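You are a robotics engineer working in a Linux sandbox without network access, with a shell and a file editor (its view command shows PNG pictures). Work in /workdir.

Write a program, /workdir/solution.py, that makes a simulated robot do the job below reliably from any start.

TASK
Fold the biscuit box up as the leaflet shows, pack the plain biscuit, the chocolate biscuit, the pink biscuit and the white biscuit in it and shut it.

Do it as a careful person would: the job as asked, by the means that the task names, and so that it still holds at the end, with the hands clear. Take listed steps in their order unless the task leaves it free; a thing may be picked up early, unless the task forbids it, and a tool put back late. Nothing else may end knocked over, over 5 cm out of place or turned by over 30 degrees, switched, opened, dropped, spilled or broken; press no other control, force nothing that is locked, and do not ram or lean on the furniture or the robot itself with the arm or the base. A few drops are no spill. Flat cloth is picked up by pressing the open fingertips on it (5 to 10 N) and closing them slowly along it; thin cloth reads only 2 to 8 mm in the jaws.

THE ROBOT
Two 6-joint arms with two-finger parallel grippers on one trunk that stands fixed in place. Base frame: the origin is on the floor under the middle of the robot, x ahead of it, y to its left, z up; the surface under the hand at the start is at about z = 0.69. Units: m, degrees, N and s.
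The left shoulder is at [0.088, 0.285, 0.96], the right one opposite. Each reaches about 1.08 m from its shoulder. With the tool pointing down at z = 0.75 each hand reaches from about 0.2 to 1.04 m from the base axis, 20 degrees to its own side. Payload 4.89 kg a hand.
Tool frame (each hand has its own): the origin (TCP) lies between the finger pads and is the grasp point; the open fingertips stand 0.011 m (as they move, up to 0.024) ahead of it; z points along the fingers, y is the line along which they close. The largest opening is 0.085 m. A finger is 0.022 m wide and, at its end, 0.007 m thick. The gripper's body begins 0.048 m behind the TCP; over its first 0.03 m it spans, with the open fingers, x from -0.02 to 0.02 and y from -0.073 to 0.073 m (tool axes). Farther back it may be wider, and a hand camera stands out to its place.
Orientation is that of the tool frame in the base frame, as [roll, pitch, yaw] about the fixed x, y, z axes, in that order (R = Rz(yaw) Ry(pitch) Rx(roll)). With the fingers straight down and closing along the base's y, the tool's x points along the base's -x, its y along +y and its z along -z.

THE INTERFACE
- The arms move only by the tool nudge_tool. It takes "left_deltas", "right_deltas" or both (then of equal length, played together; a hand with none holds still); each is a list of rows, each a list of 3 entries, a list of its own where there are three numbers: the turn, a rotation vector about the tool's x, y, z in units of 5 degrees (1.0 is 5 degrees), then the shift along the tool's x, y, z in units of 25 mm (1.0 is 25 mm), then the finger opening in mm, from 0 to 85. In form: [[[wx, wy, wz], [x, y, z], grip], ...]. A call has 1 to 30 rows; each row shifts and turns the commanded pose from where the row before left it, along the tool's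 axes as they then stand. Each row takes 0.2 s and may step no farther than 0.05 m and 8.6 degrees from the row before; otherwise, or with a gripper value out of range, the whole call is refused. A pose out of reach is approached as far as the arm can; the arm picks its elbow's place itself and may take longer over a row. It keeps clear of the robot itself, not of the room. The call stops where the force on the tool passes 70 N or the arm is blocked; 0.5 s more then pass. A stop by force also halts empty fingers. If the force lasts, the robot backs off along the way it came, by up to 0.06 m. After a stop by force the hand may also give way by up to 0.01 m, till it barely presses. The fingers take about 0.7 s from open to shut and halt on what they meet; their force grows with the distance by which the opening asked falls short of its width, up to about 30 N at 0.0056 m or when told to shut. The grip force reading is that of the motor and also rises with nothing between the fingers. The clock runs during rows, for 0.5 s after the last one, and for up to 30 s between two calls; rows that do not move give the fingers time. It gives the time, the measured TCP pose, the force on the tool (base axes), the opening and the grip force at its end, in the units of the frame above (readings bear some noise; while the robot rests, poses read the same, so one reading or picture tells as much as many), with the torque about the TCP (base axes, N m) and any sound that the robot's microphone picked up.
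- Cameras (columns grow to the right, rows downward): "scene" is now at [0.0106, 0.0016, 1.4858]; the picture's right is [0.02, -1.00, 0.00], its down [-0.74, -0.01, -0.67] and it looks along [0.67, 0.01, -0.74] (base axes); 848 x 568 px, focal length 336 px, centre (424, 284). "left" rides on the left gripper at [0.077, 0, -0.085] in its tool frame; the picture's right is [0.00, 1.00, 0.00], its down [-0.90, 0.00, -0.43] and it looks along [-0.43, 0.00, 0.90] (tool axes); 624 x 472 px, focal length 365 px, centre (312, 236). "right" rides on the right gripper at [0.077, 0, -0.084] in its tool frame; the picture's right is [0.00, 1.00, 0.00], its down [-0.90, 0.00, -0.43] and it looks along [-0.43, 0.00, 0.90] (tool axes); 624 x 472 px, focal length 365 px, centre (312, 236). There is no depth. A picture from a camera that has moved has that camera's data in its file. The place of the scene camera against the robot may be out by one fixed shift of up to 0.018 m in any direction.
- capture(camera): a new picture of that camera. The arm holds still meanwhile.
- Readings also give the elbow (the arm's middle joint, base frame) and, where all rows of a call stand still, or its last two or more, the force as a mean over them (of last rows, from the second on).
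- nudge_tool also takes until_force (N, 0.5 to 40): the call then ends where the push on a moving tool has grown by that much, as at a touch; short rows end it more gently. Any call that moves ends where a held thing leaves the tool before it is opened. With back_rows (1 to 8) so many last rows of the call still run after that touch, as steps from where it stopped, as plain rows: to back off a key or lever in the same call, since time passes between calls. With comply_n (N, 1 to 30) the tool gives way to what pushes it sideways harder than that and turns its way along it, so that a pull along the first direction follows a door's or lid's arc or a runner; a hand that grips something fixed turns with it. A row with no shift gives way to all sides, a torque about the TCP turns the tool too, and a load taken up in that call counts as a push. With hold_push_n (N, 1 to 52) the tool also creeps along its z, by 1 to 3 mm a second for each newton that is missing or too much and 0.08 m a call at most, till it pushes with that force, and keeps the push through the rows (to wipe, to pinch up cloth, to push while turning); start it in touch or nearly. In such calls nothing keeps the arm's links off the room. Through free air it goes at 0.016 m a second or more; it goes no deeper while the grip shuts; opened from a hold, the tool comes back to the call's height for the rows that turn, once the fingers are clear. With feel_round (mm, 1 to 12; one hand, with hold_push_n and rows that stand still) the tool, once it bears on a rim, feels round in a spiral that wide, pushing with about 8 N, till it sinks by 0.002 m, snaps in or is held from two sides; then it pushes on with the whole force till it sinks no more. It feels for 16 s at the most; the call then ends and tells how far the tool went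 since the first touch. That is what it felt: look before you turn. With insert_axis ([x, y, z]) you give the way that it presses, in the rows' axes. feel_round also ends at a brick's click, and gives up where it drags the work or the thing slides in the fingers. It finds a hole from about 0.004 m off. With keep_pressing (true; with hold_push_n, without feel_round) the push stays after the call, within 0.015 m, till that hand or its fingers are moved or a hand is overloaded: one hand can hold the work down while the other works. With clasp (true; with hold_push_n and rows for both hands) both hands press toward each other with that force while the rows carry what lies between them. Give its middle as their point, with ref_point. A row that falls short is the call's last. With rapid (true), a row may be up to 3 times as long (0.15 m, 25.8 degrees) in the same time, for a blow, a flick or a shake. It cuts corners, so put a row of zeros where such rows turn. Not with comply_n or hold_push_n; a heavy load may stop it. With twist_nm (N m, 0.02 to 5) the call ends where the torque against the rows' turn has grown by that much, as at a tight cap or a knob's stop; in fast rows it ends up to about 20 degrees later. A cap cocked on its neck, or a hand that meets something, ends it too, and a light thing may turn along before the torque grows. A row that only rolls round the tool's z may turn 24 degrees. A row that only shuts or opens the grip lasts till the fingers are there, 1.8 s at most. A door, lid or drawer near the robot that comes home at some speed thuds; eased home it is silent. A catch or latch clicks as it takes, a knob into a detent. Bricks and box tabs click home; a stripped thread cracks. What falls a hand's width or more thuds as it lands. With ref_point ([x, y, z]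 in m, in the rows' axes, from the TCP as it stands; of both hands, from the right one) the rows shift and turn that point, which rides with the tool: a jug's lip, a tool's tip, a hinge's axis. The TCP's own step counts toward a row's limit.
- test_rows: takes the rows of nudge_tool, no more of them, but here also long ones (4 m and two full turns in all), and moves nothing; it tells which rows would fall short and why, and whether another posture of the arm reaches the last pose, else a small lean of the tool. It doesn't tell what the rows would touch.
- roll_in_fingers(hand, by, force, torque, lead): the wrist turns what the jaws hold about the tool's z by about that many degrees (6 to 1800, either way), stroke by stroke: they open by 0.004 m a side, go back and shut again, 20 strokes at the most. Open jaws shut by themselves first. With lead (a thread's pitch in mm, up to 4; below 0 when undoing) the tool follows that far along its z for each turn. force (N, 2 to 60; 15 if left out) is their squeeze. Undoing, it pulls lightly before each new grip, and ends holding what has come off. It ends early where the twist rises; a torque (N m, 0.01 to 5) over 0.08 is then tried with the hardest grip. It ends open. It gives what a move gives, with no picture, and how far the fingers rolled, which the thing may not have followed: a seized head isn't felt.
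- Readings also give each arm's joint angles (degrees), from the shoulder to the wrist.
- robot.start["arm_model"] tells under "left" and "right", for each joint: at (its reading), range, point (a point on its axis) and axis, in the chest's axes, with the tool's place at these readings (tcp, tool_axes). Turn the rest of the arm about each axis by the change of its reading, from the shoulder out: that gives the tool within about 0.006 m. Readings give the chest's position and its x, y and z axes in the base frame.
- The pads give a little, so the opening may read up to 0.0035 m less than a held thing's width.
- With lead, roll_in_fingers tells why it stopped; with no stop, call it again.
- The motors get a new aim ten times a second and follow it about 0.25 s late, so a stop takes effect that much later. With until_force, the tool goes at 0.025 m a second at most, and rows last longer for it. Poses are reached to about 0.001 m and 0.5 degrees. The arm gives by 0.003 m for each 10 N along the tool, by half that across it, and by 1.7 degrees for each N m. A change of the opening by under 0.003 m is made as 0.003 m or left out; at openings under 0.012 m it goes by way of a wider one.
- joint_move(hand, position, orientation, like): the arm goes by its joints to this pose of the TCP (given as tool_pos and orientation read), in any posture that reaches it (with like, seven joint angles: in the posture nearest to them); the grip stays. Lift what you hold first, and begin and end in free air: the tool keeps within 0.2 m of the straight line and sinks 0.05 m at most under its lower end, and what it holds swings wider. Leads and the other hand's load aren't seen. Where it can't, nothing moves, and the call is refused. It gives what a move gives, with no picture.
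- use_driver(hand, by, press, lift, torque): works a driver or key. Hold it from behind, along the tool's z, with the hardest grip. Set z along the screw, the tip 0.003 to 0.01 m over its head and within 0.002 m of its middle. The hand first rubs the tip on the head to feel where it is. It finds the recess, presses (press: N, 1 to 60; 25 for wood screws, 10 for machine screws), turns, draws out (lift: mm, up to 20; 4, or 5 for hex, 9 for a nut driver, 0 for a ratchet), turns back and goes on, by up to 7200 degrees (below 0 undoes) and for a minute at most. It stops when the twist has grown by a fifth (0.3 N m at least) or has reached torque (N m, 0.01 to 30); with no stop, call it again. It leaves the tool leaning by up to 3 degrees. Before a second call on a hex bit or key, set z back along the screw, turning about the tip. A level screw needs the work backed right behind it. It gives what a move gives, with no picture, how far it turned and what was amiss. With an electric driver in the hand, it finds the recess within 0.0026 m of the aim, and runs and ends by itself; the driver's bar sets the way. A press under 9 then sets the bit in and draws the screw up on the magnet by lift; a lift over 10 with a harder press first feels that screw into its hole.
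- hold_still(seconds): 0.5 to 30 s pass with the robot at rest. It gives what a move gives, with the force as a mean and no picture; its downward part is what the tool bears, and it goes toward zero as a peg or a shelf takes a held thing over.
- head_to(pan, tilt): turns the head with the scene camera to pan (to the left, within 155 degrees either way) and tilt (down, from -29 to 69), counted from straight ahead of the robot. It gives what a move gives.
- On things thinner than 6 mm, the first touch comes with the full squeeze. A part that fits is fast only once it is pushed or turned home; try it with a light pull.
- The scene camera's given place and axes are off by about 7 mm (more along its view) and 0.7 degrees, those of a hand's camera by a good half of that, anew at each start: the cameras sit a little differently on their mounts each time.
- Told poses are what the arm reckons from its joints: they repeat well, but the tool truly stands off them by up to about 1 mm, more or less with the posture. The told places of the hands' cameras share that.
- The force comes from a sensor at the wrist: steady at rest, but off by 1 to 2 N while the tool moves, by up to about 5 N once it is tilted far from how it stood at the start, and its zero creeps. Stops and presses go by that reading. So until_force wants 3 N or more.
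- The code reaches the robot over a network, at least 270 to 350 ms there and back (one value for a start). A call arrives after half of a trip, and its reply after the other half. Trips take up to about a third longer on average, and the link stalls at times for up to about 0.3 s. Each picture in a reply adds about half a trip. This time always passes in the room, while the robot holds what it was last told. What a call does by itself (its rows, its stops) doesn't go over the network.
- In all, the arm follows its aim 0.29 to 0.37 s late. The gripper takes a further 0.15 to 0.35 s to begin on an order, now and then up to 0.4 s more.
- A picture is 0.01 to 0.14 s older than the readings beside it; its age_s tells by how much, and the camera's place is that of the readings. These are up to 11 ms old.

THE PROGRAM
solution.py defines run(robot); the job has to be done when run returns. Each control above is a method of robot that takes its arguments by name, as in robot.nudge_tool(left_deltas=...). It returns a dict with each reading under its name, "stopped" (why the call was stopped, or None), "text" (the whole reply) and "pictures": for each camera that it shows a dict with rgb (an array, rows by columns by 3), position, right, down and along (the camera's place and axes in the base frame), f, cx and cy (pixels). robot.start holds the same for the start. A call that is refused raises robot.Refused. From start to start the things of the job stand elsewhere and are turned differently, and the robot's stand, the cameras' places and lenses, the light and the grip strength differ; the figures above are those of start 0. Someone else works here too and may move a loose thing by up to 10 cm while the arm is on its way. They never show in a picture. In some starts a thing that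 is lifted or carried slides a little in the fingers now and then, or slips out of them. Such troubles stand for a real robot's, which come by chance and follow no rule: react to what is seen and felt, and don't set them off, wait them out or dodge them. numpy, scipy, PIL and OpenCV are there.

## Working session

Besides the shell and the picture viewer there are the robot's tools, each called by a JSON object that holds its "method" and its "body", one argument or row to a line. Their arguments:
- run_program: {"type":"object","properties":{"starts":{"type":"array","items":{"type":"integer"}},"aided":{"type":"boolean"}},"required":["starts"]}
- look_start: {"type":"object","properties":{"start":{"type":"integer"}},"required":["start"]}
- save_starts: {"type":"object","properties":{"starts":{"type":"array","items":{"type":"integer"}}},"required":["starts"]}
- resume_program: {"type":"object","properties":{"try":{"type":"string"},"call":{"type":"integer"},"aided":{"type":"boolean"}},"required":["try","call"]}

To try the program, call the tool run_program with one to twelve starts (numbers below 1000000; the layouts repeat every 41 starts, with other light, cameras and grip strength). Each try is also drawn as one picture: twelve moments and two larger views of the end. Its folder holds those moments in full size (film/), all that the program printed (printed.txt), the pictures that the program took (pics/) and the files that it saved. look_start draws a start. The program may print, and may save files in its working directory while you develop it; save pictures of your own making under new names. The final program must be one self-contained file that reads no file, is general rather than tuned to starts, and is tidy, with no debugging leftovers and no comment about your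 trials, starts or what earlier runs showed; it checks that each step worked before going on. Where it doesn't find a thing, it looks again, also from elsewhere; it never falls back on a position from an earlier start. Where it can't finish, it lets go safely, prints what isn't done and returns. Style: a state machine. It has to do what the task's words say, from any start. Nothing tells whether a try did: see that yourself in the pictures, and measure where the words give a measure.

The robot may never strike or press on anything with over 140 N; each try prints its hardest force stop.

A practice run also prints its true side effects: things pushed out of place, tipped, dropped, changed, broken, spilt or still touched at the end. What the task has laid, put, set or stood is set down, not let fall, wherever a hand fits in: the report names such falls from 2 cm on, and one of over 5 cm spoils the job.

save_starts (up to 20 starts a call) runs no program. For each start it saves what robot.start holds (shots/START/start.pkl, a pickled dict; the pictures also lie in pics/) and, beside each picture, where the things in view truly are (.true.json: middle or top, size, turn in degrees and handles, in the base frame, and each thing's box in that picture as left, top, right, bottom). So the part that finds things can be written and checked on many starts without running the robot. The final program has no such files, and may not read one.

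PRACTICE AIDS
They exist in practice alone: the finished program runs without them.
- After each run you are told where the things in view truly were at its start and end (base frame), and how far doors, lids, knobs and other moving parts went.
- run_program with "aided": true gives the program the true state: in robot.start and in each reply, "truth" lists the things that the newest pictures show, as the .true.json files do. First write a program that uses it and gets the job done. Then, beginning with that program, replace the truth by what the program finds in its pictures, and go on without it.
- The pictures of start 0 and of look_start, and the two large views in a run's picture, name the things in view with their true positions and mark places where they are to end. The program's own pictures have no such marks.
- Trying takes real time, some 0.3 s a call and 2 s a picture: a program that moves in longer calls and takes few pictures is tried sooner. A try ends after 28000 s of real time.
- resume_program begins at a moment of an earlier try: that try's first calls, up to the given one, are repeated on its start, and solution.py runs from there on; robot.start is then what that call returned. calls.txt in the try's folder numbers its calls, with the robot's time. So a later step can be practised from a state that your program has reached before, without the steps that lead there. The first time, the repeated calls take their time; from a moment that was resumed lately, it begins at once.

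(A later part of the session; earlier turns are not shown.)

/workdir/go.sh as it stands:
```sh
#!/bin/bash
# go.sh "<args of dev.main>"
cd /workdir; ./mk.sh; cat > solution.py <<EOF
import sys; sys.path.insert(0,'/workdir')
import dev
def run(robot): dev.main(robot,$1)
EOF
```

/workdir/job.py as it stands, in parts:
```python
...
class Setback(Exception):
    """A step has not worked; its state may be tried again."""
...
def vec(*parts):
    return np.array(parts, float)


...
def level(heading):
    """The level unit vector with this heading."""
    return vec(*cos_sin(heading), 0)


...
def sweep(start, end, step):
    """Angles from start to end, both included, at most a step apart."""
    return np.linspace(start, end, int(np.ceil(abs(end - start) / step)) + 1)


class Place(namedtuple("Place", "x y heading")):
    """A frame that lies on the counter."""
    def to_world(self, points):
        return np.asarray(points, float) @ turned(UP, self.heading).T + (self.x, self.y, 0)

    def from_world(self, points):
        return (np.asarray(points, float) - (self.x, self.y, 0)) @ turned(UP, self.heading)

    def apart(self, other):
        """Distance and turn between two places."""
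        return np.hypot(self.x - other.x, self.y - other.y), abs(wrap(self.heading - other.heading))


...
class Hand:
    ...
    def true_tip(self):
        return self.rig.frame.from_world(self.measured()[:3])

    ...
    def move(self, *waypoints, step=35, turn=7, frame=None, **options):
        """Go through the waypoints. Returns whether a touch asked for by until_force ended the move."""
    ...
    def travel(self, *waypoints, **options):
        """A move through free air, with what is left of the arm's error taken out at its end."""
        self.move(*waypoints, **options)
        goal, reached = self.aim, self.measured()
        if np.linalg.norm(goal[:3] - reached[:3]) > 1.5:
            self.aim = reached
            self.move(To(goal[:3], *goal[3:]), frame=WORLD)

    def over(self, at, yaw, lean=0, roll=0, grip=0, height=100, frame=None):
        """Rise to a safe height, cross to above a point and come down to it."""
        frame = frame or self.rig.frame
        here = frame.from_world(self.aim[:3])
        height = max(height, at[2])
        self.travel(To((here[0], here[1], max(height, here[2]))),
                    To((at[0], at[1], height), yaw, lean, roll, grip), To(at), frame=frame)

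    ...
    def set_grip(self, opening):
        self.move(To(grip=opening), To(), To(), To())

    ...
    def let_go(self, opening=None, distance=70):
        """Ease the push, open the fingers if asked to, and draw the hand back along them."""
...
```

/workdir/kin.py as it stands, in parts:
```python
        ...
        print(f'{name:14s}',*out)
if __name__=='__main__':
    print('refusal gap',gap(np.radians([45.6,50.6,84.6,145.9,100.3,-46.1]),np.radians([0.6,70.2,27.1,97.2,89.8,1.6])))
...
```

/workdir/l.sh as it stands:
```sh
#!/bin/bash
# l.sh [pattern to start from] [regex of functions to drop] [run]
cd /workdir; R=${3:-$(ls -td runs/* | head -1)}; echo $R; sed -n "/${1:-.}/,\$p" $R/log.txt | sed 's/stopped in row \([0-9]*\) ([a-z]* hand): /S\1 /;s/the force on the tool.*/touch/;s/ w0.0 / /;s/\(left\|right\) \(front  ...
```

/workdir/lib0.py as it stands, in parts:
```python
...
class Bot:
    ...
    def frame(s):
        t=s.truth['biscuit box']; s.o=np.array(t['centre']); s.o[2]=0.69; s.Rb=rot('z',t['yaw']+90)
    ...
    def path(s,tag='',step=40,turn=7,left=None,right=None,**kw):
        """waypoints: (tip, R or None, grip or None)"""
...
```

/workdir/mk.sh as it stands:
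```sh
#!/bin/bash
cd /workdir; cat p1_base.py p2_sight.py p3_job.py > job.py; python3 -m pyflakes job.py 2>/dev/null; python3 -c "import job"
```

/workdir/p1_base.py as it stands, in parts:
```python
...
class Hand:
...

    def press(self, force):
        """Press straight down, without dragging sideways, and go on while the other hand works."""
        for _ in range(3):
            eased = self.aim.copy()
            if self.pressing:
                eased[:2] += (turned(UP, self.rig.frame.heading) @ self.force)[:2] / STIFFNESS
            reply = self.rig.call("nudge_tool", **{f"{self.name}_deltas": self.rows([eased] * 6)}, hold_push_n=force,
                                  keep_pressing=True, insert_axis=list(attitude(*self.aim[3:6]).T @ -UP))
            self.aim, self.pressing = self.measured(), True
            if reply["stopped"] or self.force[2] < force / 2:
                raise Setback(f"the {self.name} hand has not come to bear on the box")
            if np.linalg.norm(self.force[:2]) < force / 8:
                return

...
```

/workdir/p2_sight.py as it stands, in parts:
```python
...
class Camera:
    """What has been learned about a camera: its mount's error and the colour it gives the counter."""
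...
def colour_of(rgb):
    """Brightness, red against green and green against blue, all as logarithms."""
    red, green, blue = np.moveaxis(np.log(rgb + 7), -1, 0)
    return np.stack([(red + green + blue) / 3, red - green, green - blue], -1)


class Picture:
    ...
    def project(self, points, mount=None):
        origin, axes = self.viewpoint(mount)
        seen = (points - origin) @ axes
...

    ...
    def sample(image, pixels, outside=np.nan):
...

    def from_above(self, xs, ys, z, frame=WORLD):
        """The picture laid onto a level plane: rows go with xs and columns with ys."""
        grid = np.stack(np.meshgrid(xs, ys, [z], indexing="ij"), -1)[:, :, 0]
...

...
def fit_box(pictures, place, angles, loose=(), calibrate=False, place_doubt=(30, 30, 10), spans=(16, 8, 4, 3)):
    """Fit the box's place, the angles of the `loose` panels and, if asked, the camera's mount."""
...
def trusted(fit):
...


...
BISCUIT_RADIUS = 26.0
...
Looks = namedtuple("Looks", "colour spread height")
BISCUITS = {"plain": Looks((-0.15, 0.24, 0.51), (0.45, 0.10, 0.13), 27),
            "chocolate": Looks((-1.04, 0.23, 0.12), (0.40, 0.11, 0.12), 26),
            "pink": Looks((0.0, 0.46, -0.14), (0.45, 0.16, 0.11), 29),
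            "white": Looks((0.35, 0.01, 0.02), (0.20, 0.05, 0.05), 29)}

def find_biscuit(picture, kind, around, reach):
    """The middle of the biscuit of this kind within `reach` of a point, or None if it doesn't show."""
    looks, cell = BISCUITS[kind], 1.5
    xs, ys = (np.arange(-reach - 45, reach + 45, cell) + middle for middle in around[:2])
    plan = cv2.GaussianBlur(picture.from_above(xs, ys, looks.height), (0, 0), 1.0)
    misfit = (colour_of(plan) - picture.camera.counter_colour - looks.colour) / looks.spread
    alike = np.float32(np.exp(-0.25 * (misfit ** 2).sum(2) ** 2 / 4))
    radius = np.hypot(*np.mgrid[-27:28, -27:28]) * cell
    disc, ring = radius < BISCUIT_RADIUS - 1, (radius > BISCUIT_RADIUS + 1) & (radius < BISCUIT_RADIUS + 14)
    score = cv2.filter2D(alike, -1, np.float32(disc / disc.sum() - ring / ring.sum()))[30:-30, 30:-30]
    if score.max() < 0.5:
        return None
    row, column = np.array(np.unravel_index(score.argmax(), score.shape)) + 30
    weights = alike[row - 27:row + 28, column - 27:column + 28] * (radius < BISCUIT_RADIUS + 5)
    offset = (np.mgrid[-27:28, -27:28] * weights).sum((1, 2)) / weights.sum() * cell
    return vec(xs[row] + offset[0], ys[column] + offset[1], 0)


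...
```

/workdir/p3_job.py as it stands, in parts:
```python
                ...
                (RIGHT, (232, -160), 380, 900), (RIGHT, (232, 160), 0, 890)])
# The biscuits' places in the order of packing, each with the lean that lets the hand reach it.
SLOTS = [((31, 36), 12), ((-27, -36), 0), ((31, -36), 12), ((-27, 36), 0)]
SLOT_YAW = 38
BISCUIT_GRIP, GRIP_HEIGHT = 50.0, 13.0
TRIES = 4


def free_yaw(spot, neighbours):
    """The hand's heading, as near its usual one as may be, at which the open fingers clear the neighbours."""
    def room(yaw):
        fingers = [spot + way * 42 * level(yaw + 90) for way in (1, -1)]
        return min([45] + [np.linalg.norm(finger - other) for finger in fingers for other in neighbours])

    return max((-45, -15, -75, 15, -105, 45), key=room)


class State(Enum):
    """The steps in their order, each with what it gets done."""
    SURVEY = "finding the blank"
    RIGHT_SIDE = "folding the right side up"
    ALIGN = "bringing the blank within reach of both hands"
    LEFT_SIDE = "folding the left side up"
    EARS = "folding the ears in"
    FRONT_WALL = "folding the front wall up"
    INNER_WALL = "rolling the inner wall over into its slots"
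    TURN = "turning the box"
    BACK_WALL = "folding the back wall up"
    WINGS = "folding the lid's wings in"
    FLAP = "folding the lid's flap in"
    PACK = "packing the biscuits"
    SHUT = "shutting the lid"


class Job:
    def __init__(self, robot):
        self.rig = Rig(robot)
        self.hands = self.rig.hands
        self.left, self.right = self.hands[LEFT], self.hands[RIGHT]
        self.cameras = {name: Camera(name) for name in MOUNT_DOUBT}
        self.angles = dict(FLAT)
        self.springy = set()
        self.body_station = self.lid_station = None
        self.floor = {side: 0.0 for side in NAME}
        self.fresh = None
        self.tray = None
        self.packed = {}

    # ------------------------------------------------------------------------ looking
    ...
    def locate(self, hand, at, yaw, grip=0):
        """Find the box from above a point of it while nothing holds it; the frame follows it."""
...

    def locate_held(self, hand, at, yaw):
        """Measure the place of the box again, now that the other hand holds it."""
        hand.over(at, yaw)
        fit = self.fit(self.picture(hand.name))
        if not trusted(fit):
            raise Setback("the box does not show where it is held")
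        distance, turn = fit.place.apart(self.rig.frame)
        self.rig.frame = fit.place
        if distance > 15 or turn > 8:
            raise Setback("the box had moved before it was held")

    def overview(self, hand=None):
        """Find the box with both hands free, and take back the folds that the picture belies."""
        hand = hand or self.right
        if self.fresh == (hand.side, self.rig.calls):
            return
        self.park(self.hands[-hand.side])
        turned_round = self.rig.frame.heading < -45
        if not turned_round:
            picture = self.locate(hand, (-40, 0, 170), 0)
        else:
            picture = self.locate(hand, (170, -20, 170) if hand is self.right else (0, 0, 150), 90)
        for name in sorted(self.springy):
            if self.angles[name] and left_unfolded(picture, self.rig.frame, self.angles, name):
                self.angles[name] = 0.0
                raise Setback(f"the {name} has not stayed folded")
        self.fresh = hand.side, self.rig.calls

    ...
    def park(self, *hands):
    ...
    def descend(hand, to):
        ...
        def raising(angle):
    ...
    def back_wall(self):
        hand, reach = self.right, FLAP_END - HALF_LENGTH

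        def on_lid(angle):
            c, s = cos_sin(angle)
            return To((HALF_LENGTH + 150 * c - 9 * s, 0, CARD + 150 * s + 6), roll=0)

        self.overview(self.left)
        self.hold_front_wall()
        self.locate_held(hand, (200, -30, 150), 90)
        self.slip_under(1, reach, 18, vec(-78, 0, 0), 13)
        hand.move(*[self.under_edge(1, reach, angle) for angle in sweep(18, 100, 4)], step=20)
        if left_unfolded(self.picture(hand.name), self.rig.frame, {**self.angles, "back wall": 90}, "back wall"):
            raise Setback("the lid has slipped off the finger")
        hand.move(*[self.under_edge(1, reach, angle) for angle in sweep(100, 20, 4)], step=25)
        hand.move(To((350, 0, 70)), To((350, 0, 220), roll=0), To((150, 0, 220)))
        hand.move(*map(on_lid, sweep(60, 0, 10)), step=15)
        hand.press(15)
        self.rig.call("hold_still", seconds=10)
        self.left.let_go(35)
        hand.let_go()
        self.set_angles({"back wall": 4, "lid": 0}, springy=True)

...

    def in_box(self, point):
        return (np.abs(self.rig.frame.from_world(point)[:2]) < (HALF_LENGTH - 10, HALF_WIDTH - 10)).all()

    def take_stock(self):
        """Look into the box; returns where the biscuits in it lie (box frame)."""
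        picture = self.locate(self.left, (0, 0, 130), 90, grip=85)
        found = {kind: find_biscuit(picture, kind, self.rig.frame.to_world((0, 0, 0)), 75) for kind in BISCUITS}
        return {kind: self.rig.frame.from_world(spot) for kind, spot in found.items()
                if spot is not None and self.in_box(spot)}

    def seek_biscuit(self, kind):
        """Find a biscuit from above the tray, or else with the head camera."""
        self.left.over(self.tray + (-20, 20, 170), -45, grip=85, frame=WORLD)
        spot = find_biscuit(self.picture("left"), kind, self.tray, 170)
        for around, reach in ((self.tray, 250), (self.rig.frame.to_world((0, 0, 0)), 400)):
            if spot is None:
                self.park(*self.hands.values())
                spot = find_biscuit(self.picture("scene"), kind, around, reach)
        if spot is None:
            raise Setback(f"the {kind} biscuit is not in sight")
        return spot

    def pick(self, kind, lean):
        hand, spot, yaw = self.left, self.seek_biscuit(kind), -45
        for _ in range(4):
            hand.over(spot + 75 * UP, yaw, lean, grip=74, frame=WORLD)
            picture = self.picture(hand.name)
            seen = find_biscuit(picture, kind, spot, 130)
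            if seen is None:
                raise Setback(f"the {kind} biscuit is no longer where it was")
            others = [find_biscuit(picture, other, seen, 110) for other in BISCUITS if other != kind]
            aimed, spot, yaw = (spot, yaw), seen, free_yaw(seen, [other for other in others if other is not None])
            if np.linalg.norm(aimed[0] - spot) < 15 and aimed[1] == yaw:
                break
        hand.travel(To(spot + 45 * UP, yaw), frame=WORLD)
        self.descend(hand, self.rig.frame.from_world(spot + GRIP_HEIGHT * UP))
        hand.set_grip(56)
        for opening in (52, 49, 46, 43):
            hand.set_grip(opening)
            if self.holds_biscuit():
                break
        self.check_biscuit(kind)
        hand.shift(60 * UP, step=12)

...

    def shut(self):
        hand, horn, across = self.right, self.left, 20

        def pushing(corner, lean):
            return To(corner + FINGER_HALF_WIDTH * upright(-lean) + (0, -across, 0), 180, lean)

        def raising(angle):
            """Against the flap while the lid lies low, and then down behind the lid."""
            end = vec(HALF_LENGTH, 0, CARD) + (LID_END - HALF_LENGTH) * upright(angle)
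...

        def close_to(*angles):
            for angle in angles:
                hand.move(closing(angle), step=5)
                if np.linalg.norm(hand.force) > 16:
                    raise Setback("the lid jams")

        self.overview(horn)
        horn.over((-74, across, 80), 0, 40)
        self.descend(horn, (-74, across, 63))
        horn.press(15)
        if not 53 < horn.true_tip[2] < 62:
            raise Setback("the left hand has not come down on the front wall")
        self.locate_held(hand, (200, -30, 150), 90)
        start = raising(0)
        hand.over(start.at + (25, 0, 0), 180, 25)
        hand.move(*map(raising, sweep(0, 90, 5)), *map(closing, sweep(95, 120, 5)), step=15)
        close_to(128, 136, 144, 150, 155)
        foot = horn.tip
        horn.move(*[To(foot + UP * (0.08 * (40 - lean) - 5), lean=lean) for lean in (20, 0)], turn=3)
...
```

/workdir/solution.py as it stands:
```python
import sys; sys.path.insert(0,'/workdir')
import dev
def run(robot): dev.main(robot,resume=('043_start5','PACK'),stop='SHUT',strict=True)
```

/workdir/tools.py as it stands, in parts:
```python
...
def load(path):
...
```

View /workdir/w/a.png

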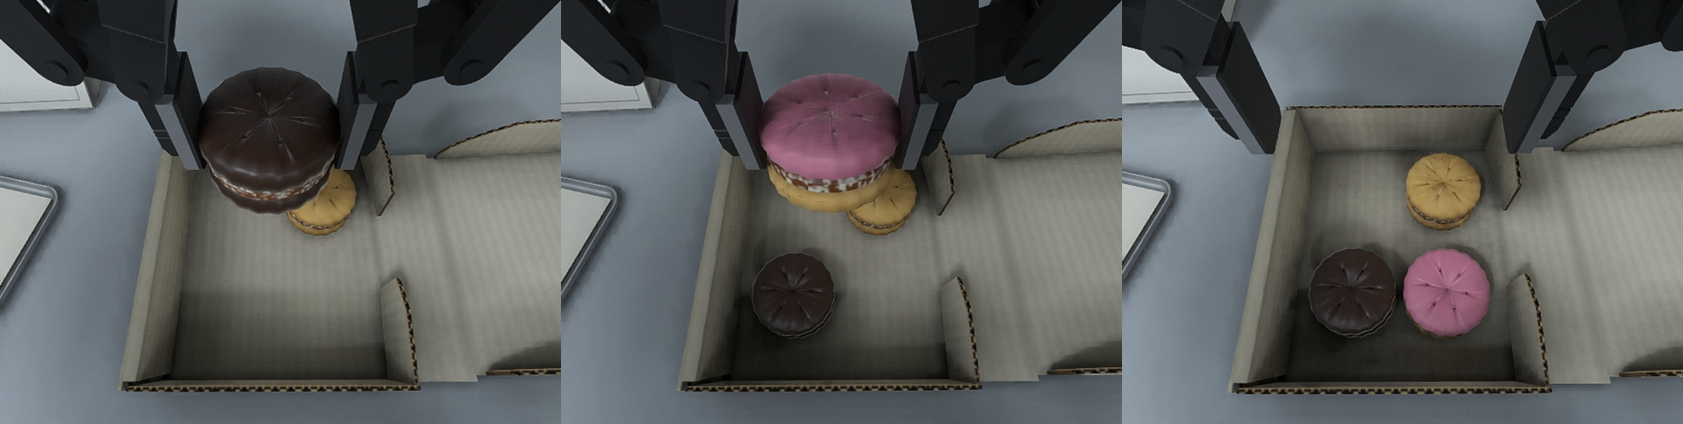

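```bash
cd /workdir && cat > w/b1.py <<'EOF'
import sys; sys.path.insert(0,'/workdir')
import pickle, job as J, numpy as np, cv2
from tools import *
job,d=pickle.load(open('runs/043_start5/PACK.pkl','rb'))
for n in ('386','406','408','422','441'):
    p=J.Picture(load(f'runs/045_start5/pics/{n}_left'),job.cameras['left'])
    spot=(664,231) if int(n)<420 else (591,-47)
    xs,ys=(np.arange(-45,45.1,1.5)+m for m in spot)
    plan=cv2.GaussianBlur(p.from_above(xs,ys,27),(0,0),1.0); c=J.colour_of(plan)-p.camera.counter_colour
    r=np.hypot(*np.mgrid[-30:31,-30:31])*1.5
    print(n,'counter',p.camera.counter_colour.round(2),'in',np.percentile(c[r<22],[10,50,90],axis=0).T.round(2).tolist(),'ring',np.percentile(c[(r>29)&(r<40)],[10,50,90],axis=0).T.round(2).tolist())
EOF
python3 w/b1.py
```

```text
386 counter [ 4.82 -0.08 -0.06] in [[-1.17, -1.1, -0.97], [0.2, 0.24, 0.27], [0.08, 0.13, 0.15]] ring [[-0.52, -0.16, 0.06], [0.04, 0.06, 0.06], [0.05, 0.08, 0.09]]
406 counter [ 4.82 -0.08 -0.06] in [[-1.1, -1.03, -0.89], [0.2, 0.25, 0.27], [0.08, 0.13, 0.15]] ring [[-0.47, -0.1, 0.19], [0.04, 0.06, 0.06], [0.05, 0.08, 0.09]]
408 counter [ 4.82 -0.08 -0.06] in [[-1.23, -1.17, -1.08], [0.2, 0.23, 0.25], [0.08, 0.12, 0.14]] ring [[-0.55, -0.21, -0.03], [0.03, 0.06, 0.06], [0.03, 0.08, 0.1]]
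422 counter [ 4.82 -0.08 -0.06] in [[-1.13, -1.03, -0.83], [0.16, 0.24, 0.27], [0.06, 0.12, 0.15]] ring [[-1.45, -0.75, -0.16], [0.08, 0.09, 0.1], [0.14, 0.15, 0.19]]
441 counter [ 4.82 -0.08 -0.06] in [[-1.13, -1.02, -0.83], [0.17, 0.24, 0.27], [0.07, 0.12, 0.14]] ring [[-1.44, -0.84, -0.18], [0.08, 0.09, 0.25], [0.08, 0.15, 0.19]]
```

```bash
cd /workdir && cat > w/b2.py <<'EOF'
import sys; sys.path.insert(0,'/workdir')
import pickle, json, glob, job as J, numpy as np, cv2
S=pickle.load(open('w/stations.pkl','rb'))
rows={}
for s in range(40):
    st=pickle.load(open(f'shots/{s}/start.pkl','rb'))
    for cn in('scene','left'):
        cam=J.Camera(cn)
        try: p=J.Picture(st['pictures'][cn],cam)
        except Exception as e: continue
        pl=J.Place(*S[s][0])
        if cn=='scene': cam.mount=J.fit_box([p],pl,J.FLAT,calibrate=True,place_doubt=(.5,.5,.2),spans=(10,6,4,3)).mount
        else:
            px=p.project(pl.to_world(J.FACE)); 
            if (p.sample(p.light,px,0)>55).mean()<.15: continue
        for k,b in S[s][3].items():
            xs,ys=(np.arange(-45,45.1,1.5)+m for m in b)
            plan=cv2.GaussianBlur(p.from_above(xs,ys,29),(0,0),1.0); c=J.colour_of(plan)-cam.counter_colour
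            r=np.hypot(*np.mgrid[-30:31,-30:31])*1.5
            if plan[r<20].min()<3: continue
            if plan[r<20].mean()<22 : continue
            rows.setdefault((cn,k),[]).append(np.median(c[r<16],0))
for k,v in sorted(rows.items()):
    v=np.array(v); print(k,len(v),np.percentile(v,[0,10,50,90,100],axis=0).T.round(2).tolist())
EOF
python3 w/b2.py 2>&1 | grep -v Warn
```

```text
('left', 'chocolate biscuit') 19 [[-1.21, -1.17, -1.05, -0.92, -0.89], [0.02, 0.22, 0.24, 0.27, 0.28], [0.01, 0.12, 0.14, 0.15, 0.16]]
('left', 'pink biscuit') 21 [[-0.79, -0.25, 0.0, 0.16, 0.23], [0.15, 0.45, 0.48, 0.5, 0.51], [-0.15, -0.14, -0.13, -0.12, -0.03]]
('left', 'plain biscuit') 21 [[-0.47, -0.29, -0.17, -0.02, 0.05], [0.21, 0.24, 0.25, 0.27, 0.28], [0.52, 0.52, 0.54, 0.55, 0.56]]
('left', 'white biscuit') 21 [[0.14, 0.19, 0.3, 0.38, 0.43], [0.01, 0.02, 0.03, 0.04, 0.04], [0.01, 0.03, 0.04, 0.05, 0.05]]
('scene', 'chocolate biscuit') 40 [[-1.25, -1.18, -1.09, -1.02, -0.99], [0.22, 0.23, 0.25, 0.27, 0.28], [0.12, 0.12, 0.13, 0.15, 0.17]]
('scene', 'pink biscuit') 40 [[-0.33, -0.21, -0.01, 0.07, 0.11], [0.44, 0.45, 0.48, 0.5, 0.51], [-0.16, -0.15, -0.13, -0.13, -0.12]]
('scene', 'plain biscuit') 40 [[-0.39, -0.32, -0.15, -0.09, -0.05], [0.23, 0.24, 0.25, 0.26, 0.27], [0.51, 0.52, 0.53, 0.54, 0.56]]
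('scene', 'white biscuit') 40 [[0.1, 0.16, 0.27, 0.34, 0.39], [0.02, 0.02, 0.03, 0.04, 0.04], [-0.0, 0.03, 0.04, 0.05, 0.07]]
```

```bash
cd /workdir && python3 - <<'EOF'
s=open('p2_sight.py').read()
old=s[s.index('BISCUITS = {"plain"'):s.index("def find_biscuit")]
new='''BISCUITS = {"plain": Looks((-0.2, 0.25, 0.52), (0.50, 0.08, 0.12), 27),
            "chocolate": Looks((-1.08, 0.245, 0.13), (0.40, 0.06, 0.08), 26),
            "pink": Looks((-0.05, 0.47, -0.13), (0.50, 0.14, 0.10), 29),
            "white": Looks((0.3, 0.025, 0.035), (0.22, 0.035, 0.035), 29)}


'''
s=s.replace(old,new).replace("np.exp(-0.25 * (misfit ** 2).sum(2) ** 2 / 4)","np.exp(-(misfit ** 2).sum(2) ** 2 / 16)")
open('p2_sight.py','w').write(s)
EOF
./mk.sh; cat > w/b3.py <<'EOF'
import sys; sys.path.insert(0,'/workdir')
import pickle, json, glob, job as J, numpy as np, cv2, inspect
from tools import load
src=inspect.getsource(J.find_biscuit).replace("if score.max() < 0.5","LAST.append(score.max())\n    if score.max() < 0.0")
J.LAST=[]; exec(src,J.__dict__)
if __name__=='__main__':
  S=pickle.load(open('w/stations.pkl','rb')); rows={}
  for s in range(40):
    st=pickle.load(open(f'shots/{s}/start.pkl','rb'))
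    cam=J.Camera('scene'); p=J.Picture(st['pictures']['scene'],cam); pl=J.Place(*S[s][0])
    cam.mount=J.fit_box([p],pl,J.FLAT,calibrate=True,place_doubt=(.5,.5,.2),spans=(10,6,4,3)).mount
    for k,b in S[s][3].items():
        k=k.split()[0]; r=J.find_biscuit(p,k,np.r_[pl[:2],0],400); sc=J.LAST[-1]
        J.find_biscuit(p,k,np.r_[pl[:2],0]+(0,-330,0),330); rows.setdefault(k,[]).append((sc,J.LAST[-1],np.linalg.norm(r[:2]-b)))
  for k,v in rows.items(): print(k,np.percentile(v,[0,10,50,90,100],axis=0).T.round(2).tolist())
  job,d=pickle.load(open('runs/043_start5/PACK.pkl','rb'))
  for n in ('383','386','388','403','406','408','422','424','426','441'):
    p=J.Picture(load(f'runs/045_start5/pics/{n}_left'),job.cameras['left']); out=[]
    for k in J.BISCUITS:
        r=J.find_biscuit(p,k,J.vec(624,-75,0) if n in('383','403','422','441') else J.vec(610,200,0),100); out.append(f'{k[:3]} {J.LAST[-1]:.2f} ({r[0]:.0f},{r[1]:.0f})')
    print(n,*out)
EOF
python3 w/b3.py 2>&1 | grep -v -i Warn
```

```text
plain [[0.73, 0.77, 0.8, 0.84, 0.86], [0.33, 0.35, 0.38, 0.43, 0.46], [0.89, 2.88, 4.87, 6.86, 9.24]]
chocolate [[0.73, 0.78, 0.81, 0.85, 0.86], [0.11, 0.16, 0.19, 0.23, 0.25], [0.66, 1.62, 3.53, 5.64, 6.77]]
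pink [[0.91, 0.92, 0.94, 0.96, 0.96], [0.0, 0.0, 0.0, 0.0, 0.0], [0.39, 0.79, 2.61, 4.74, 6.96]]
white [[0.53, 0.59, 0.82, 0.91, 0.93], [0.22, 0.26, 0.3, 0.37, 0.53], [0.17, 0.85, 2.04, 3.41, 4.5]]
383 pla 0.00 (538,-81) cho 0.03 (553,-14) pin 0.00 (611,32) whi 0.09 (547,34)
386 pla 0.89 (643,149) cho 0.92 (664,230) pin 0.98 (555,174) whi 0.80 (575,257)
388 pla 0.90 (643,149) cho 0.86 (664,229) pin 0.73 (560,169) whi 0.28 (712,203)
403 pla 0.88 (660,-109) cho 0.03 (553,-14) pin 0.00 (613,31) whi 0.14 (548,33)
406 pla 0.03 (559,202) cho 0.92 (664,230) pin 0.98 (555,174) whi 0.79 (575,257)
408 pla 0.08 (567,202) cho 0.92 (664,230) pin 0.86 (559,177) whi 0.72 (575,253)
422 pla 0.89 (660,-109) cho 0.86 (593,-48) pin 0.00 (589,-49) whi 0.12 (547,33)
424 pla 0.03 (559,202) cho 0.03 (561,195) pin 0.99 (555,174) whi 0.80 (574,257)
426 pla 0.06 (532,194) cho 0.03 (541,194) pin 0.98 (554,174) whi 0.72 (576,256)
441 pla 0.89 (659,-110) cho 0.82 (592,-50) pin 1.00 (588,-104) whi 0.12 (546,33)
```

```bash
cd /workdir && python3 - <<'EOF'
s=open('p2_sight.py').read()
s=s.replace("if score.max() < 0.5:","if score.max() < 0.45:")
open('p2_sight.py','w').write(s)
s=open('p3_job.py').read()
old=s[s.index("# The biscuits' places in the order"):s.index("class State(Enum)")]
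new='''# The biscuits' places in the order of packing, each with the lean that lets the hand reach it.
SLOTS = [((31, 36), 12), ((-27, -36), 0), ((31, -36), 12), ((-27, 36), 0)]
SLOT_YAW = 38
GRIP_HEIGHT, CARRY_HEIGHT = 13.0, 75.0
WALL_TOPS = np.array([(u, v, 0) for u in sweep(-73, 73, 15) for v in sweep(-86, 86, 15) if abs(u) > 72 or abs(v) > 85])
TRIES = 5


def free_yaw(spot, obstacles):
    """The hand's heading, as near its usual one as may be, at which the open fingers clear the round obstacles."""
    def room(yaw):
        fingers = [spot + way * 42 * level(yaw + 90) for way in (1, -1)]
        return min(19, *(np.linalg.norm(finger - at) - radius for finger in fingers for at, radius in obstacles))

    return max((-45, -15, -75, 15, -105, 45), key=room)


def free_slots(spots):
    return [slot for slot in SLOTS if all(np.linalg.norm(spot[:2] - slot[0]) > 2 * BISCUIT_RADIUS - 3 for spot in spots)]


'''
s=s.replace(old,new)
old=s[s.index("    def in_box(self"):s.index("    def shut(self)")]
new='''    def take_stock(self):
        """Look into the box; returns where the biscuits in it lie (box frame)."""
        picture = self.locate(self.left, (0, 25, 130), 90, grip=85)
        found = {kind: find_biscuit(picture, kind, self.rig.frame.to_world((0, 0, 0)), 75) for kind in BISCUITS}
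        spots = {kind: self.rig.frame.from_world(spot) for kind, spot in found.items() if spot is not None}
        return {kind: spot for kind, spot in spots.items() if (np.abs(spot[:2]) < (58, 68)).all()}

    def seek_biscuit(self, kind):
        """Find a biscuit from above the tray, or else with the head camera."""
        self.left.over(self.tray + (-20, 20, 170), -45, grip=85, frame=WORLD)
        spot = find_biscuit(self.picture("left"), kind, self.tray, 170)
        for around, reach in ((self.tray, 250), (self.rig.frame.to_world((0, 0, 0)), 400)):
            if spot is None:
                self.park(*self.hands.values())
                spot = find_biscuit(self.picture("scene"), kind, around, reach)
        if spot is None:
            raise Setback(f"the {kind} biscuit is not in sight")
        return spot

    def holds_biscuit(self):
        return self.left.width > 42 and self.rig.readings["left_finger_force"] > 2.5

    def pick(self, kind, spot, lean):
        """Take the biscuit that was seen at this spot, gently. Returns where it lay and the hand's heading."""
        hand, yaw = self.left, -45
        for _ in range(4):
            hand.over(spot + 75 * UP, yaw, lean, grip=72, frame=WORLD)
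            picture = self.picture(hand.name)
            seen = find_biscuit(picture, kind, spot, 130)
            if seen is None:
                raise Setback(f"the {kind} biscuit is no longer where it was")
            others = [find_biscuit(picture, other, seen, 110) for other in BISCUITS if other != kind]
            obstacles = [(other, BISCUIT_RADIUS) for other in others if other is not None]
            obstacles += [(top, 12) for top in self.rig.frame.to_world(WALL_TOPS)]
            aimed, spot, yaw = (spot, yaw), seen, free_yaw(seen, obstacles)
            if np.linalg.norm(aimed[0] - spot) < 15 and aimed[1] == yaw:
                break
        hand.travel(To(spot + 58 * UP, yaw), frame=WORLD)
        self.descend(hand, self.rig.frame.from_world(spot + GRIP_HEIGHT * UP))
        for opening in (55, 52, 49, 46):
            hand.set_grip(opening)
            if self.holds_biscuit():
                return spot, yaw
        raise Setback(f"the {kind} biscuit is not between the fingers")

    def set_down(self, kind, spot, yaw, lean):
        """Carry the biscuit just over the walls to a spot (box frame), and let go of it once it stands."""
        hand = self.left
        for _ in range(3):
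            hand.over((*spot[:2], CARRY_HEIGHT), yaw, lean, grip=None, height=CARRY_HEIGHT)
            if self.stays_put(self.right):
                break
        if not self.holds_biscuit():
            raise Setback(f"the {kind} biscuit has slipped out of the fingers")
        self.lower_biscuit((*spot[:2], GRIP_HEIGHT - 3))

    def lower_biscuit(self, to):
        self.left.move(To(to), step=5, until_force=3)
        if self.left.true_tip[2] > GRIP_HEIGHT + 14:
            raise Setback("the biscuit has met something above its place")
        self.left.set_grip(59)
        self.left.let_go(distance=75)

    def pack(self):
        for _ in range(2 * len(BISCUITS)):
            stock = self.take_stock()
            missing = [kind for kind in BISCUITS if kind not in stock]
            if not missing:
                return
            if len(free_slots(stock.values())) < len(missing):
                kind = max(stock, key=lambda name: min(np.linalg.norm(stock[name][:2] - slot) for slot, _ in SLOTS))
                spot = self.rig.frame.to_world(stock.pop(kind))
            else:
                kind, spot = missing[0], self.seek_biscuit(missing[0])
            slot, lean = (free_slots(stock.values()) or SLOTS)[0]
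            self.right.over((290, 0, 170), 180)
            source, yaw = self.pick(kind, spot, lean)
            try:
                self.set_down(kind, slot, SLOT_YAW, lean)
            except Setback:
                if self.holds_biscuit():
                    self.left.over(source + CARRY_HEIGHT * UP, yaw, lean, grip=None, height=CARRY_HEIGHT, frame=WORLD)
                    self.lower_biscuit(self.rig.frame.from_world(source + (GRIP_HEIGHT - 3) * UP))
                raise
        raise Setback("the biscuits do not all show in the box")

'''
s=s.replace(old,new)
old=s[s.index("    def locate_held(self"):s.index("    def overview(self")]
new='''    def stays_put(self, hand):
        """Measure the place of the box from where the hand is; returns whether it was where expected."""
        fit = self.fit(self.picture(hand.name))
        if not trusted(fit):
            raise Setback(f"the box does not show in the {hand.name} camera")
        distance, turn = fit.place.apart(self.rig.frame)
        if distance < 4 and turn < 2:
            return True
        self.rig.frame = fit.place
        return False

'''+old
s=s.replace(s[s.index("    def locate_held(self"):s.index("    def overview(self")],new)
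s=s.replace("        self.packed = {}\n","")
open('p3_job.py','w').write(s)
EOF
./go.sh "resume=('043_start5','PACK'),strict=True"
```

```text
(no output)
```

{"method": "resume_program", "body": {
  "try": "043_start5",
  "call": 319,
  "aided": true
}}

```text
start 5: the program ran to its end; ended at 1025 s after 80 calls; force stops 0; side effects: box front is still touched; box roll is still touched; picture: runs/046_start5/film.png
truly, at the start (base frame, m): biscuit box middle [0.647, -0.064, 0.691], turned -111.0 degrees; plain biscuit middle [0.643, 0.148, 0.708], turned -15.0 degrees; biscuit box inside top [0.648, -0.065, 0.693], turned -111.0 degrees; chocolate biscuit middle [0.664, 0.231, 0.708], turned 35.0 degrees; pink biscuit middle [0.554, 0.174, 0.708], turned 85.0 degrees; white biscuit middle [0.575, 0.256, 0.708], turned 135.0 degrees; biscuit tray middle [0.61, 0.202, 0.694], turned 75.0 degrees; biscuit box right side middle [0.607, -0.169, 0.691], turned to -0.0 degrees (shut 90.0, open 0.0); biscuit box right back ear middle [0.702, -0.205, 0.691], turned to 0.0 degrees (shut 90.0, open 0.0); biscuit box back wall middle [0.742, -0.1, 0.691], turned to -0.0 degrees (shut 90.0, open 0.0); biscuit box left front ear middle [0.59, 0.077, 0.691], turned to -0.0 degrees (shut 90.0, open 0.0); biscuit box right front ear middle [0.511, -0.132, 0.691], turned to -0.0 degrees (shut 90.0, open 0.0); biscuit box right lid wing middle [0.8, -0.231, 0.691], turned to 0.0 degrees (shut 90.0, open 0.0); biscuit box front wall middle [0.551, -0.028, 0.691], turned to -0.0 degrees (shut 90.0, open 0.0); biscuit box lid middle [0.833, -0.135, 0.691], turned to 0.0 degrees (shut 90.0, open 0.0); box leaflet middle [0.864, 0.302, 0.823], turned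 -89.0 degrees
truly, at the end (base frame, m): biscuit box middle [0.622, -0.076, 0.691], turned 178.0 degrees; plain biscuit middle [0.657, -0.11, 0.707], turned -26.0 degrees; biscuit box inside top [0.622, -0.078, 0.693], turned 178.0 degrees; chocolate biscuit middle [0.587, -0.048, 0.707], turned 26.0 degrees; pink biscuit middle [0.585, -0.107, 0.707], turned 75.0 degrees; white biscuit middle [0.658, -0.051, 0.707], turned 125.0 degrees; biscuit box wall top middle [0.625, -0.004, 0.743], turned to 86.8 degrees (shut 90.0, open 0.0); biscuit box front wall middle [0.625, 0.0, 0.717], turned to 90.5 degrees (shut 90.0, open 0.0); biscuit box inner wall middle [0.625, -0.007, 0.718], turned to 92.4 degrees (shut 90.0, open 0.0); biscuit box right front ear middle [0.567, -0.001, 0.717], turned to 90.8 degrees (shut 90.0, open 0.0); biscuit box left side middle [0.709, -0.08, 0.717], turned to 89.1 degrees (shut 90.0, open 0.0); biscuit box right side middle [0.535, -0.073, 0.717], turned to 89.1 degrees (shut 90.0, open 0.0); biscuit box left back ear middle [0.678, -0.155, 0.717], turned to 82.5 degrees (shut 90.0, open 0.0); biscuit box right back ear middle [0.561, -0.148, 0.717], turned to 87.9 degrees (shut 90.0, open 0.0); biscuit tray middle [0.61, 0.202, 0.694], turned 75.0 degrees; biscuit box back wall middle [0.618, -0.178, 0.693], turned to 3.7 degrees (shut 90.0, open 0.0)
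truly, parts that move: biscuit box right side turns from 90 (shut) to 0 (open) degrees: -0 at the start, -0 to 89.1 on the way, 89.1 at the end; biscuit box right back ear turns from 90 (shut) to 0 (open) degrees: 0 at the start, 0 to 87.9 on the way, 87.9 at the end; biscuit box back wall turns from 90 (shut) to 0 (open) degrees: -0 at the start, -0 to 3.7 on the way, 3.7 at the end; biscuit box left front ear turns from 90 (shut) to 0 (open) degrees: -0 at the start, -0 to -0 on the way, -0 at the end; biscuit box right front ear turns from 90 (shut) to 0 (open) degrees: -0 at the start, -0 to 90.8 on the way, 90.8 at the end; biscuit box right lid wing turns from 90 (shut) to 0 (open) degrees: 0 at the start, 0 to 92.9 on the way, 92.9 at the end; biscuit box front wall turns from 90 (shut) to 0 (open) degrees: -0 at the start, -0 to 90.5 on the way, 90.5 at the end; biscuit box lid turns from 90 (shut) to 0 (open) degrees: 0 at the start, 0 to 2.4 on the way, 2.4 at the end
```

```bash
cd /workdir && ./l.sh . 'pinch' | grep -Ev "^#[0-9]+ (pick|seek_biscuit|pack|lower_biscuit):[0-9]+ ([LR]\([^)]*\) F\([^)]*\)( w[0-9.]+)?( g0.[0-9])?|left|right) *$" | cut -c1-150 | tail -90
```

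```text
runs/046_start5
== PACK after call 319 t=0 RS=89 RF=90 RB=88 LS=90 LB=83 LF=90 BW=2 IW=92 WT=87 FW=90 LID=2 FL=56 LW=92 RW=93
   fit left err (-0.3,-0.4,-0.2) 81 0.83 0.4 back wall=5 flap=57 left wing=92 lid=0 right wing=92 
   see plain (0.1,1.1)
   see plain (-0.2,0.9)
   see chocolate (-0.6,-2.1)
   see pink (5.4,-5.0)
#331 pick:1189 L(-225.2,9.8,13.3) F(0.3,-0.8,-0.8) w50.7 g7.3  
#332 set_down:1198 L(30.8,35.4,73.9) F(0.3,-0.7,-0.9) w50.7 g6.1 pla(32,37,77,0) 
#333 stays_put:761 right  
   fit right err (0.8,0.5,-0.3) 127 0.97 0.9 back wall=4 flap=57 left wing=93 lid=2 right wing=94 
#334 lower_biscuit:1206 L(30.6,35.5,13.6) F(0.4,-1.0,-0.2) w50.7 g6.5 pla(31,37,17,0) S13 touch
   fit left err (0.0,-0.3,-0.1) 104 0.82 0.3 back wall=5 flap=57 left wing=92 lid=0 right wing=92 
   see plain (-1.2,-0.6)
   see chocolate (0.5,-1.0)
   see chocolate (0.4,-0.7)
   see pink (4.0,2.5)
   see white (0.9,-3.2)
#349 pick:1189 L(-306.8,28.6,14.0) F(0.3,-0.5,-0.8) w50.7 g5.7  
#350 set_down:1198 L(-26.7,-37.7,75.2) F(-0.3,0.2,-0.9) w50.7 g5.9 cho(-27,-38,81,0) 
#351 set_down:1198 L(-27.2,-35.7,75.3) F(-0.1,-0.1,-1.1) w50.7 g5.5 cho(-28,-35,81,0) 
#352 stays_put:761 right  
   fit right err (0.8,0.3,-0.2) 129 0.98 0.9 back wall=4 flap=56 left wing=94 lid=3 right wing=94 
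#353 lower_biscuit:1206 L(-27.1,-35.6,11.5) F(-0.1,-0.3,0.5) w50.7 g5.9 cho(-27,-35,17,0) S13 touch
   fit left err (-0.2,-0.3,-0.2) 84 0.84 0.4 back wall=5 flap=57 left wing=92 lid=0 right wing=92 
   see plain (-1.4,-0.3)
   see chocolate (1.7,-0.7)
   see pink (0.4,0.1)
   see pink (-0.5,0.3)
   see white (1.2,0.1)
#367 pick:1189 L(-247.7,-79.5,12.6) F(0.8,-1.6,-0.2) w51.1 g4.8  
#368 set_down:1198 L(31.1,-36.3,73.8) F(0.2,-0.9,-0.6) w51.1 g5.1 pin(32,-36,80,0) 
#369 stays_put:761 right  
   fit right err (0.9,-0.2,-0.2) 120 0.93 0.9 back wall=4 flap=57 left wing=94 lid=2 right wing=94 
#370 lower_biscuit:1206 L(31.6,-36.0,10.8) F(0.0,-0.9,0.4) w51.1 g5.4 pin(32,-36,17,0) S13 touch
#371 lower_biscuit:1209 L(31.7,-35.9,9.0) F(0.6,-0.4,1.6) w59.7 box(622,-76,1,-92,0) pla(33,35,17,0) cho(-26,-38,17,0) pin(33,-38,17,0) 
   fit left err (-0.9,-0.6,-0.3) 85 0.85 0.3 back wall=5 flap=57 left wing=92 lid=-0 right wing=92 
   see plain (-2.0,0.5)
   see chocolate (1.7,-2.1)
   see pink (0.1,0.4)
   see white (-0.7,0.2)
   see white (0.1,-0.4)
#384 pick:1189 L(-330.0,-59.4,13.8) F(0.4,-0.2,0.1) w51.1 g8.9  
#385 set_down:1198 L(-26.6,35.3,74.5) F(-0.5,-0.6,-0.7) w51.1 g8.9 whi(-27,35,80,0) 
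#386 stays_put:761 right  
   fit right err (0.4,0.2,-0.4) 129 0.95 0.9 back wall=4 flap=57 left wing=93 lid=2 right wing=94 
#387 lower_biscuit:1206 L(-26.9,35.4,11.5) F(0.1,0.0,0.4) w51.1 g9.0 whi(-27,36,17,0) S13 touch
   fit left err (-0.5,-0.8,-0.3) 92 0.87 0.4 back wall=5 flap=57 left wing=92 lid=0 right wing=92 
   see plain (-1.5,0.3)
   see chocolate (2.8,-2.3)
   see pink (0.5,0.1)
   see white (-1.0,-0.9)
== SHUT after call 391 t=1007 RS=89 RF=90 RB=88 LS=90 LB=83 LF=90 BW=2 IW=92 WT=87 FW=90 LID=2 FL=56 LW=92 RW=93
   fit left err (0.9,-0.6,-0.4) 150 0.80 0.3 back wall=3 flap=57 left wing=91 lid=1 right wing=91 
#395 shut:1259 L(-74.0,19.8,80.8) F(2.9,-0.5,-1.2)  
#396 shut:1260 L(-74.0,19.6,63.5) F(2.9,-0.6,-1.2)  
#397 shut:1261 L(-75.8,20.7,53.4) F(-1.8,-3.8,13.9)  
#398 shut:1261 L(-76.6,20.9,52.5) F(-1.2,-0.9,14.1)  
!! SETBACK the left hand has not come down on the front wall
#399  scene  
== END 399 t=1024 RS=89 RF=90 RB=88 LS=90 LB=83 LF=90 BW=2 IW=92 WT=87 FW=90 LID=2 FL=56 LW=92 RW=93
```

```bash
cd /workdir && cat runs/031_start3/solution.py | head -60; cut -c1-200 runs/031_start3/log.txt | tail -32
```

```text
import sys; sys.path.insert(0,'/workdir')
from steps import *
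def run(robot):
    b=Bot(robot); b.frame(); b.mute='LF RF FW WT IW LB RB'.split()
    b.by('left',(0,0,15)); b.snap('scene'); b.frame()
    b.go('left',(-74,45,62)); b.press('left',15)
    h='right'; R=ori(40); hw=12.9; v=-40; pts=[]
    for t in np.arange(34,91,4):
        c,n=unit(t); pts.append((V(76.5+194*c+1.5*n+hw,v,1.5+194*n-14),))
    p=b.tip(h)[0]
    b.path('behind',**{h:[((p[0],-170,p[2]),),((270,-170,200),R,0),((270,v,200),),(pts[0][0]+V(20,0,0),)]})
    b.path('up',step=15,**{h:pts})
    on=lambda t:(V(76.5+115*unit(t)[0]+1.5*unit(t)[1]+hw,v,52.6+115*unit(t)[1]-1.5*unit(t)[0]),)
    b.path('shut155',step=10,**{h:[on(t) for t in np.arange(95,156,4)]})
    p=b.tip('left')[0]
    for lam in (20,0): b.path('lean',turn=3,left=[(p+V(0,0,(40-lam)*0.08),ori(0,lam))])
    b.press('left',15); b.snap('scene','left')
    for t in (160,165):
        b.path(f'shut{t}',step=4,**{h:[on(t)]})
        if b.F(h)[2]>12: return
    b.snap('scene','left')
    b.by('left',(-10,0,12),step=3,tag='horn off'); b.by('left',(-60,60,50))
    for t in (170,175,180): b.path(f'shut{t}',step=4,**{h:[on(t)]})
    b.by(h,(0,0,-1.5),tag='press'); b.dwell(h,10)
    b.snap('scene')
    b.by(h,(0,0,6),step=2);b.by(h,(0,0,6),step=2); b.by(h,(0,0,60),step=10)
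    b.go('right',(0,-200,150)); b.snap('scene'); b.wait(10,'end'); b.wait(30,'end'); b.snap('scene')
#1  L(-78.6,43.9,57.1) F(-0.7,-0.8,-1.1) w0 R(80.0,-82.0,196.5) F(1.1,0.2,0.9) w30 LS=90 RW=90 RS=89 FL=57 BW=39 LW=92 box(1,0,1,y-1,t0) 
#3  L(-73.6,45.5,55.0) F(-1.7,-2.0,0.7) w0 R(80.5,-80.7,196.6) F(1.1,0.3,0.4) w30 LS=90 RW=90 RS=89 FL=57 BW=39 LW=92 box(2,0,1,y0,t0) 
#4 press L(-73.9,45.3,53.2) F(-4.1,-1.1,13.9) w0 R(80.3,-80.7,196.8) F(1.1,0.2,0.8) w30 LS=90 RW=90 RS=89 FL=57 BW=39 LW=92 box(2,0,1,y0,t0) 
#5 behind R(270.9,-39.3,95.8) F(0.2,0.0,0.1) w0 FL=57 LS=90 RW=90 LW=92 RS=89 BW=39 box(2,0,1,y0,t0) 
#6 up R(91.2,-38.8,181.9) F(1.0,0.3,-0.7) w0 FL=57 LID=6 RW=90 LS=90 LW=92 RS=89 BW=86 box(2,0,2,y0,t0) 
#7 shut155 R(-13.8,-40.1,103.8) F(0.7,-0.5,1.4) w0 FL=57 LID=64 RW=90 LW=92 LS=90 RS=89 BW=90 box(2,0,1,y0,t0) 
#8 lean L(-74.5,45.9,52.1) F(-8.0,1.5,12.5) w0 R(-11.2,-40.2,106.1) F(6.7,-0.6,6.4) w0 FL=68 LID=64 RW=90 LW=92 LS=90 RS=89 BW=88 box(3,-1,1,y-2,t0) 
#9 lean L(-73.9,45.7,54.0) F(-5.3,1.4,12.1) w0 R(-13.2,-40.1,103.7) F(2.4,-1.0,2.4) w0 FL=96 LID=65 RW=90 LW=92 LS=90 RS=89 BW=89 box(3,-1,1,y-2,t0) 
#10 press L(-73.8,45.7,54.0) F(-6.2,2.4,15.2) w0 R(-13.3,-40.1,103.7) F(2.6,-0.8,2.4) w0 FL=96 LID=65 RW=90 LW=92 LS=90 RS=89 BW=90 box(3,-1,1,y-2,t0) 
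#13 shut160 R(-20.8,-39.2,90.8) F(2.3,0.2,1.9) w0 FL=99 LID=71 RW=90 LW=92 RS=89 LS=90 BW=90 box(3,-1,1,y-2,t0) 
#14 shut165 R(-24.1,-39.1,82.0) F(2.6,-0.8,2.8) w0 FL=99 LID=76 RW=90 LW=92 RS=89 LS=90 BW=90 box(3,-1,1,y-2,t0) 
#17 horn off L(-83.6,45.9,60.3) F(0.4,-0.2,0.0) w0 R(-24.3,-39.1,80.6) F(1.0,-0.3,0.2) w0 FL=93 LID=81 RW=90 RS=89 LW=92 LS=90 BW=86 box(1,-1,1,y-2,t0) 
#18  L(-143.6,106.0,110.1) F(0.0,-0.4,0.5) w0 R(-24.3,-38.8,80.7) F(0.7,0.1,0.2) w0 LID=81 FL=93 RW=90 RS=89 BW=86 LW=92 LS=90 box(1,-1,1,y-2,t0) 
#19 shut170 L(-143.6,105.9,110.3) F(0.5,-0.4,0.3) w0 R(-23.1,-39.9,74.6) F(-0.2,0.4,2.2) w0 LID=83 FL=92 RW=90 RS=89 BW=87 LW=91 LS=90 box(1,-1,1,y-2,t0) 
#20 shut175 L(-143.6,105.9,110.3) F(0.3,-0.1,0.2) w0 R(-25.3,-39.8,64.3) F(0.6,0.3,1.7) w0 LID=88 RW=90 FL=91 RS=89 BW=87 LW=91 LS=90 box(1,-1,1,y-2,t0) 
#21 shut180 L(-143.6,105.9,110.3) F(0.4,-0.2,0.1) w0 R(-25.4,-39.8,54.5) F(0.1,0.4,1.1) w0 LID=92 RW=90 FL=88 RS=89 BW=88 LW=91 LS=90 box(1,-1,1,y-2,t0) 
#22 press L(-143.6,105.9,110.3) F(0.4,-0.1,0.3) w0 R(-25.4,-39.8,53.3) F(0.2,0.1,2.0) w0 LID=93 RW=90 FL=87 RS=89 BW=88 LW=91 LS=90 box(1,-1,1,y-2,t0) 
#24 dwell L(-143.6,105.9,110.3) F(0.3,-0.3,0.2) w0 R(-25.4,-39.8,52.9) F(0.3,0.3,0.6) w0 LID=93 RW=90 RS=89 FL=87 BW=88 LW=91 LS=90 box(2,-1,1,y-2,t0) 
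#26  L(-143.6,105.9,110.3) F(-0.1,-0.6,0.3) w0 R(-25.4,-39.6,58.8) F(0.5,0.4,-0.5) w0 LID=93 RW=90 RS=89 FL=87 BW=88 LW=91 LS=90 box(2,-1,1,y-2,t0) 
#27  L(-143.6,105.9,110.3) F(0.1,-0.5,0.1) w0 R(-25.6,-39.8,64.8) F(0.9,0.3,-0.3) w0 LID=93 RW=90 FL=87 RS=89 BW=88 LW=91 LS=90 box(2,-1,1,y-2,t0) 
#28  L(-143.6,105.9,110.3) F(0.6,-0.1,0.2) w0 R(-25.5,-39.8,124.8) F(0.8,0.5,-0.7) w0 LID=93 RW=90 FL=87 RS=89 BW=88 LW=91 LS=90 box(2,-1,1,y-2,t0) 
#29  L(-143.6,105.8,110.3) F(0.1,-0.4,0.2) w0 R(-0.5,-200.4,149.9) F(0.9,0.5,-0.1) w0 FL=87 RW=90 LS=90 RS=89 LW=91 LID=93 BW=88 box(2,-1,1,y-2,t0) 
#31 end L(-143.6,105.9,110.3) F(0.2,-0.3,0.4) w0 R(-0.4,-200.3,150.0) F(1.0,0.8,-0.3) w0 FL=87 RW=90 LS=90 RS=89 LW=91 LID=93 BW=88 box(2,-1,1,y-2,t0) 
#32 end L(-143.6,105.9,110.3) F(0.4,-0.3,0.0) w0 R(-0.4,-200.3,150.0) F(0.8,0.7,-0.2) w0 FL=87 RW=90 LS=90 RS=89 LW=91 LID=93 BW=88 box(2,-1,1,y-2,t0) 
```

```bash
cd /workdir && python3 - <<'EOF'
s=open('p1_base.py').read()
s=s.replace('''    def press(self, force):
        """Press straight down, without dragging sideways, and go on while the other hand works."""
        for _ in range(3):''','''    def press(self, force, rounds=3):
        """Press straight down and go on while the other hand works; further rounds ease any sideways drag."""
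        for _ in range(rounds):''')
open('p1_base.py','w').write(s)
s=open('p3_job.py').read()
s=s.replace("horn.press(15)","horn.press(15, rounds=1)").replace("if not 53 < horn.true_tip[2] < 62:","if not 50 < horn.true_tip[2] < 59:").replace("self.descend(horn, (-74, across, 63))","self.descend(horn, (-73, across, 61))").replace("horn.over((-74, across, 80), 0, 40)","horn.over((-73, across, 80), 0, 40)")
s=s.replace("self.locate_held(hand, (200, -30, 150), 90)\n        start = raising(0)","self.locate_held(hand, (290, 0, 170), 180)\n        start = raising(0)")
open('p3_job.py','w').write(s)
EOF
./go.sh "resume=('046_start5','SHUT'),strict=True"
```

```text
(no output)
```

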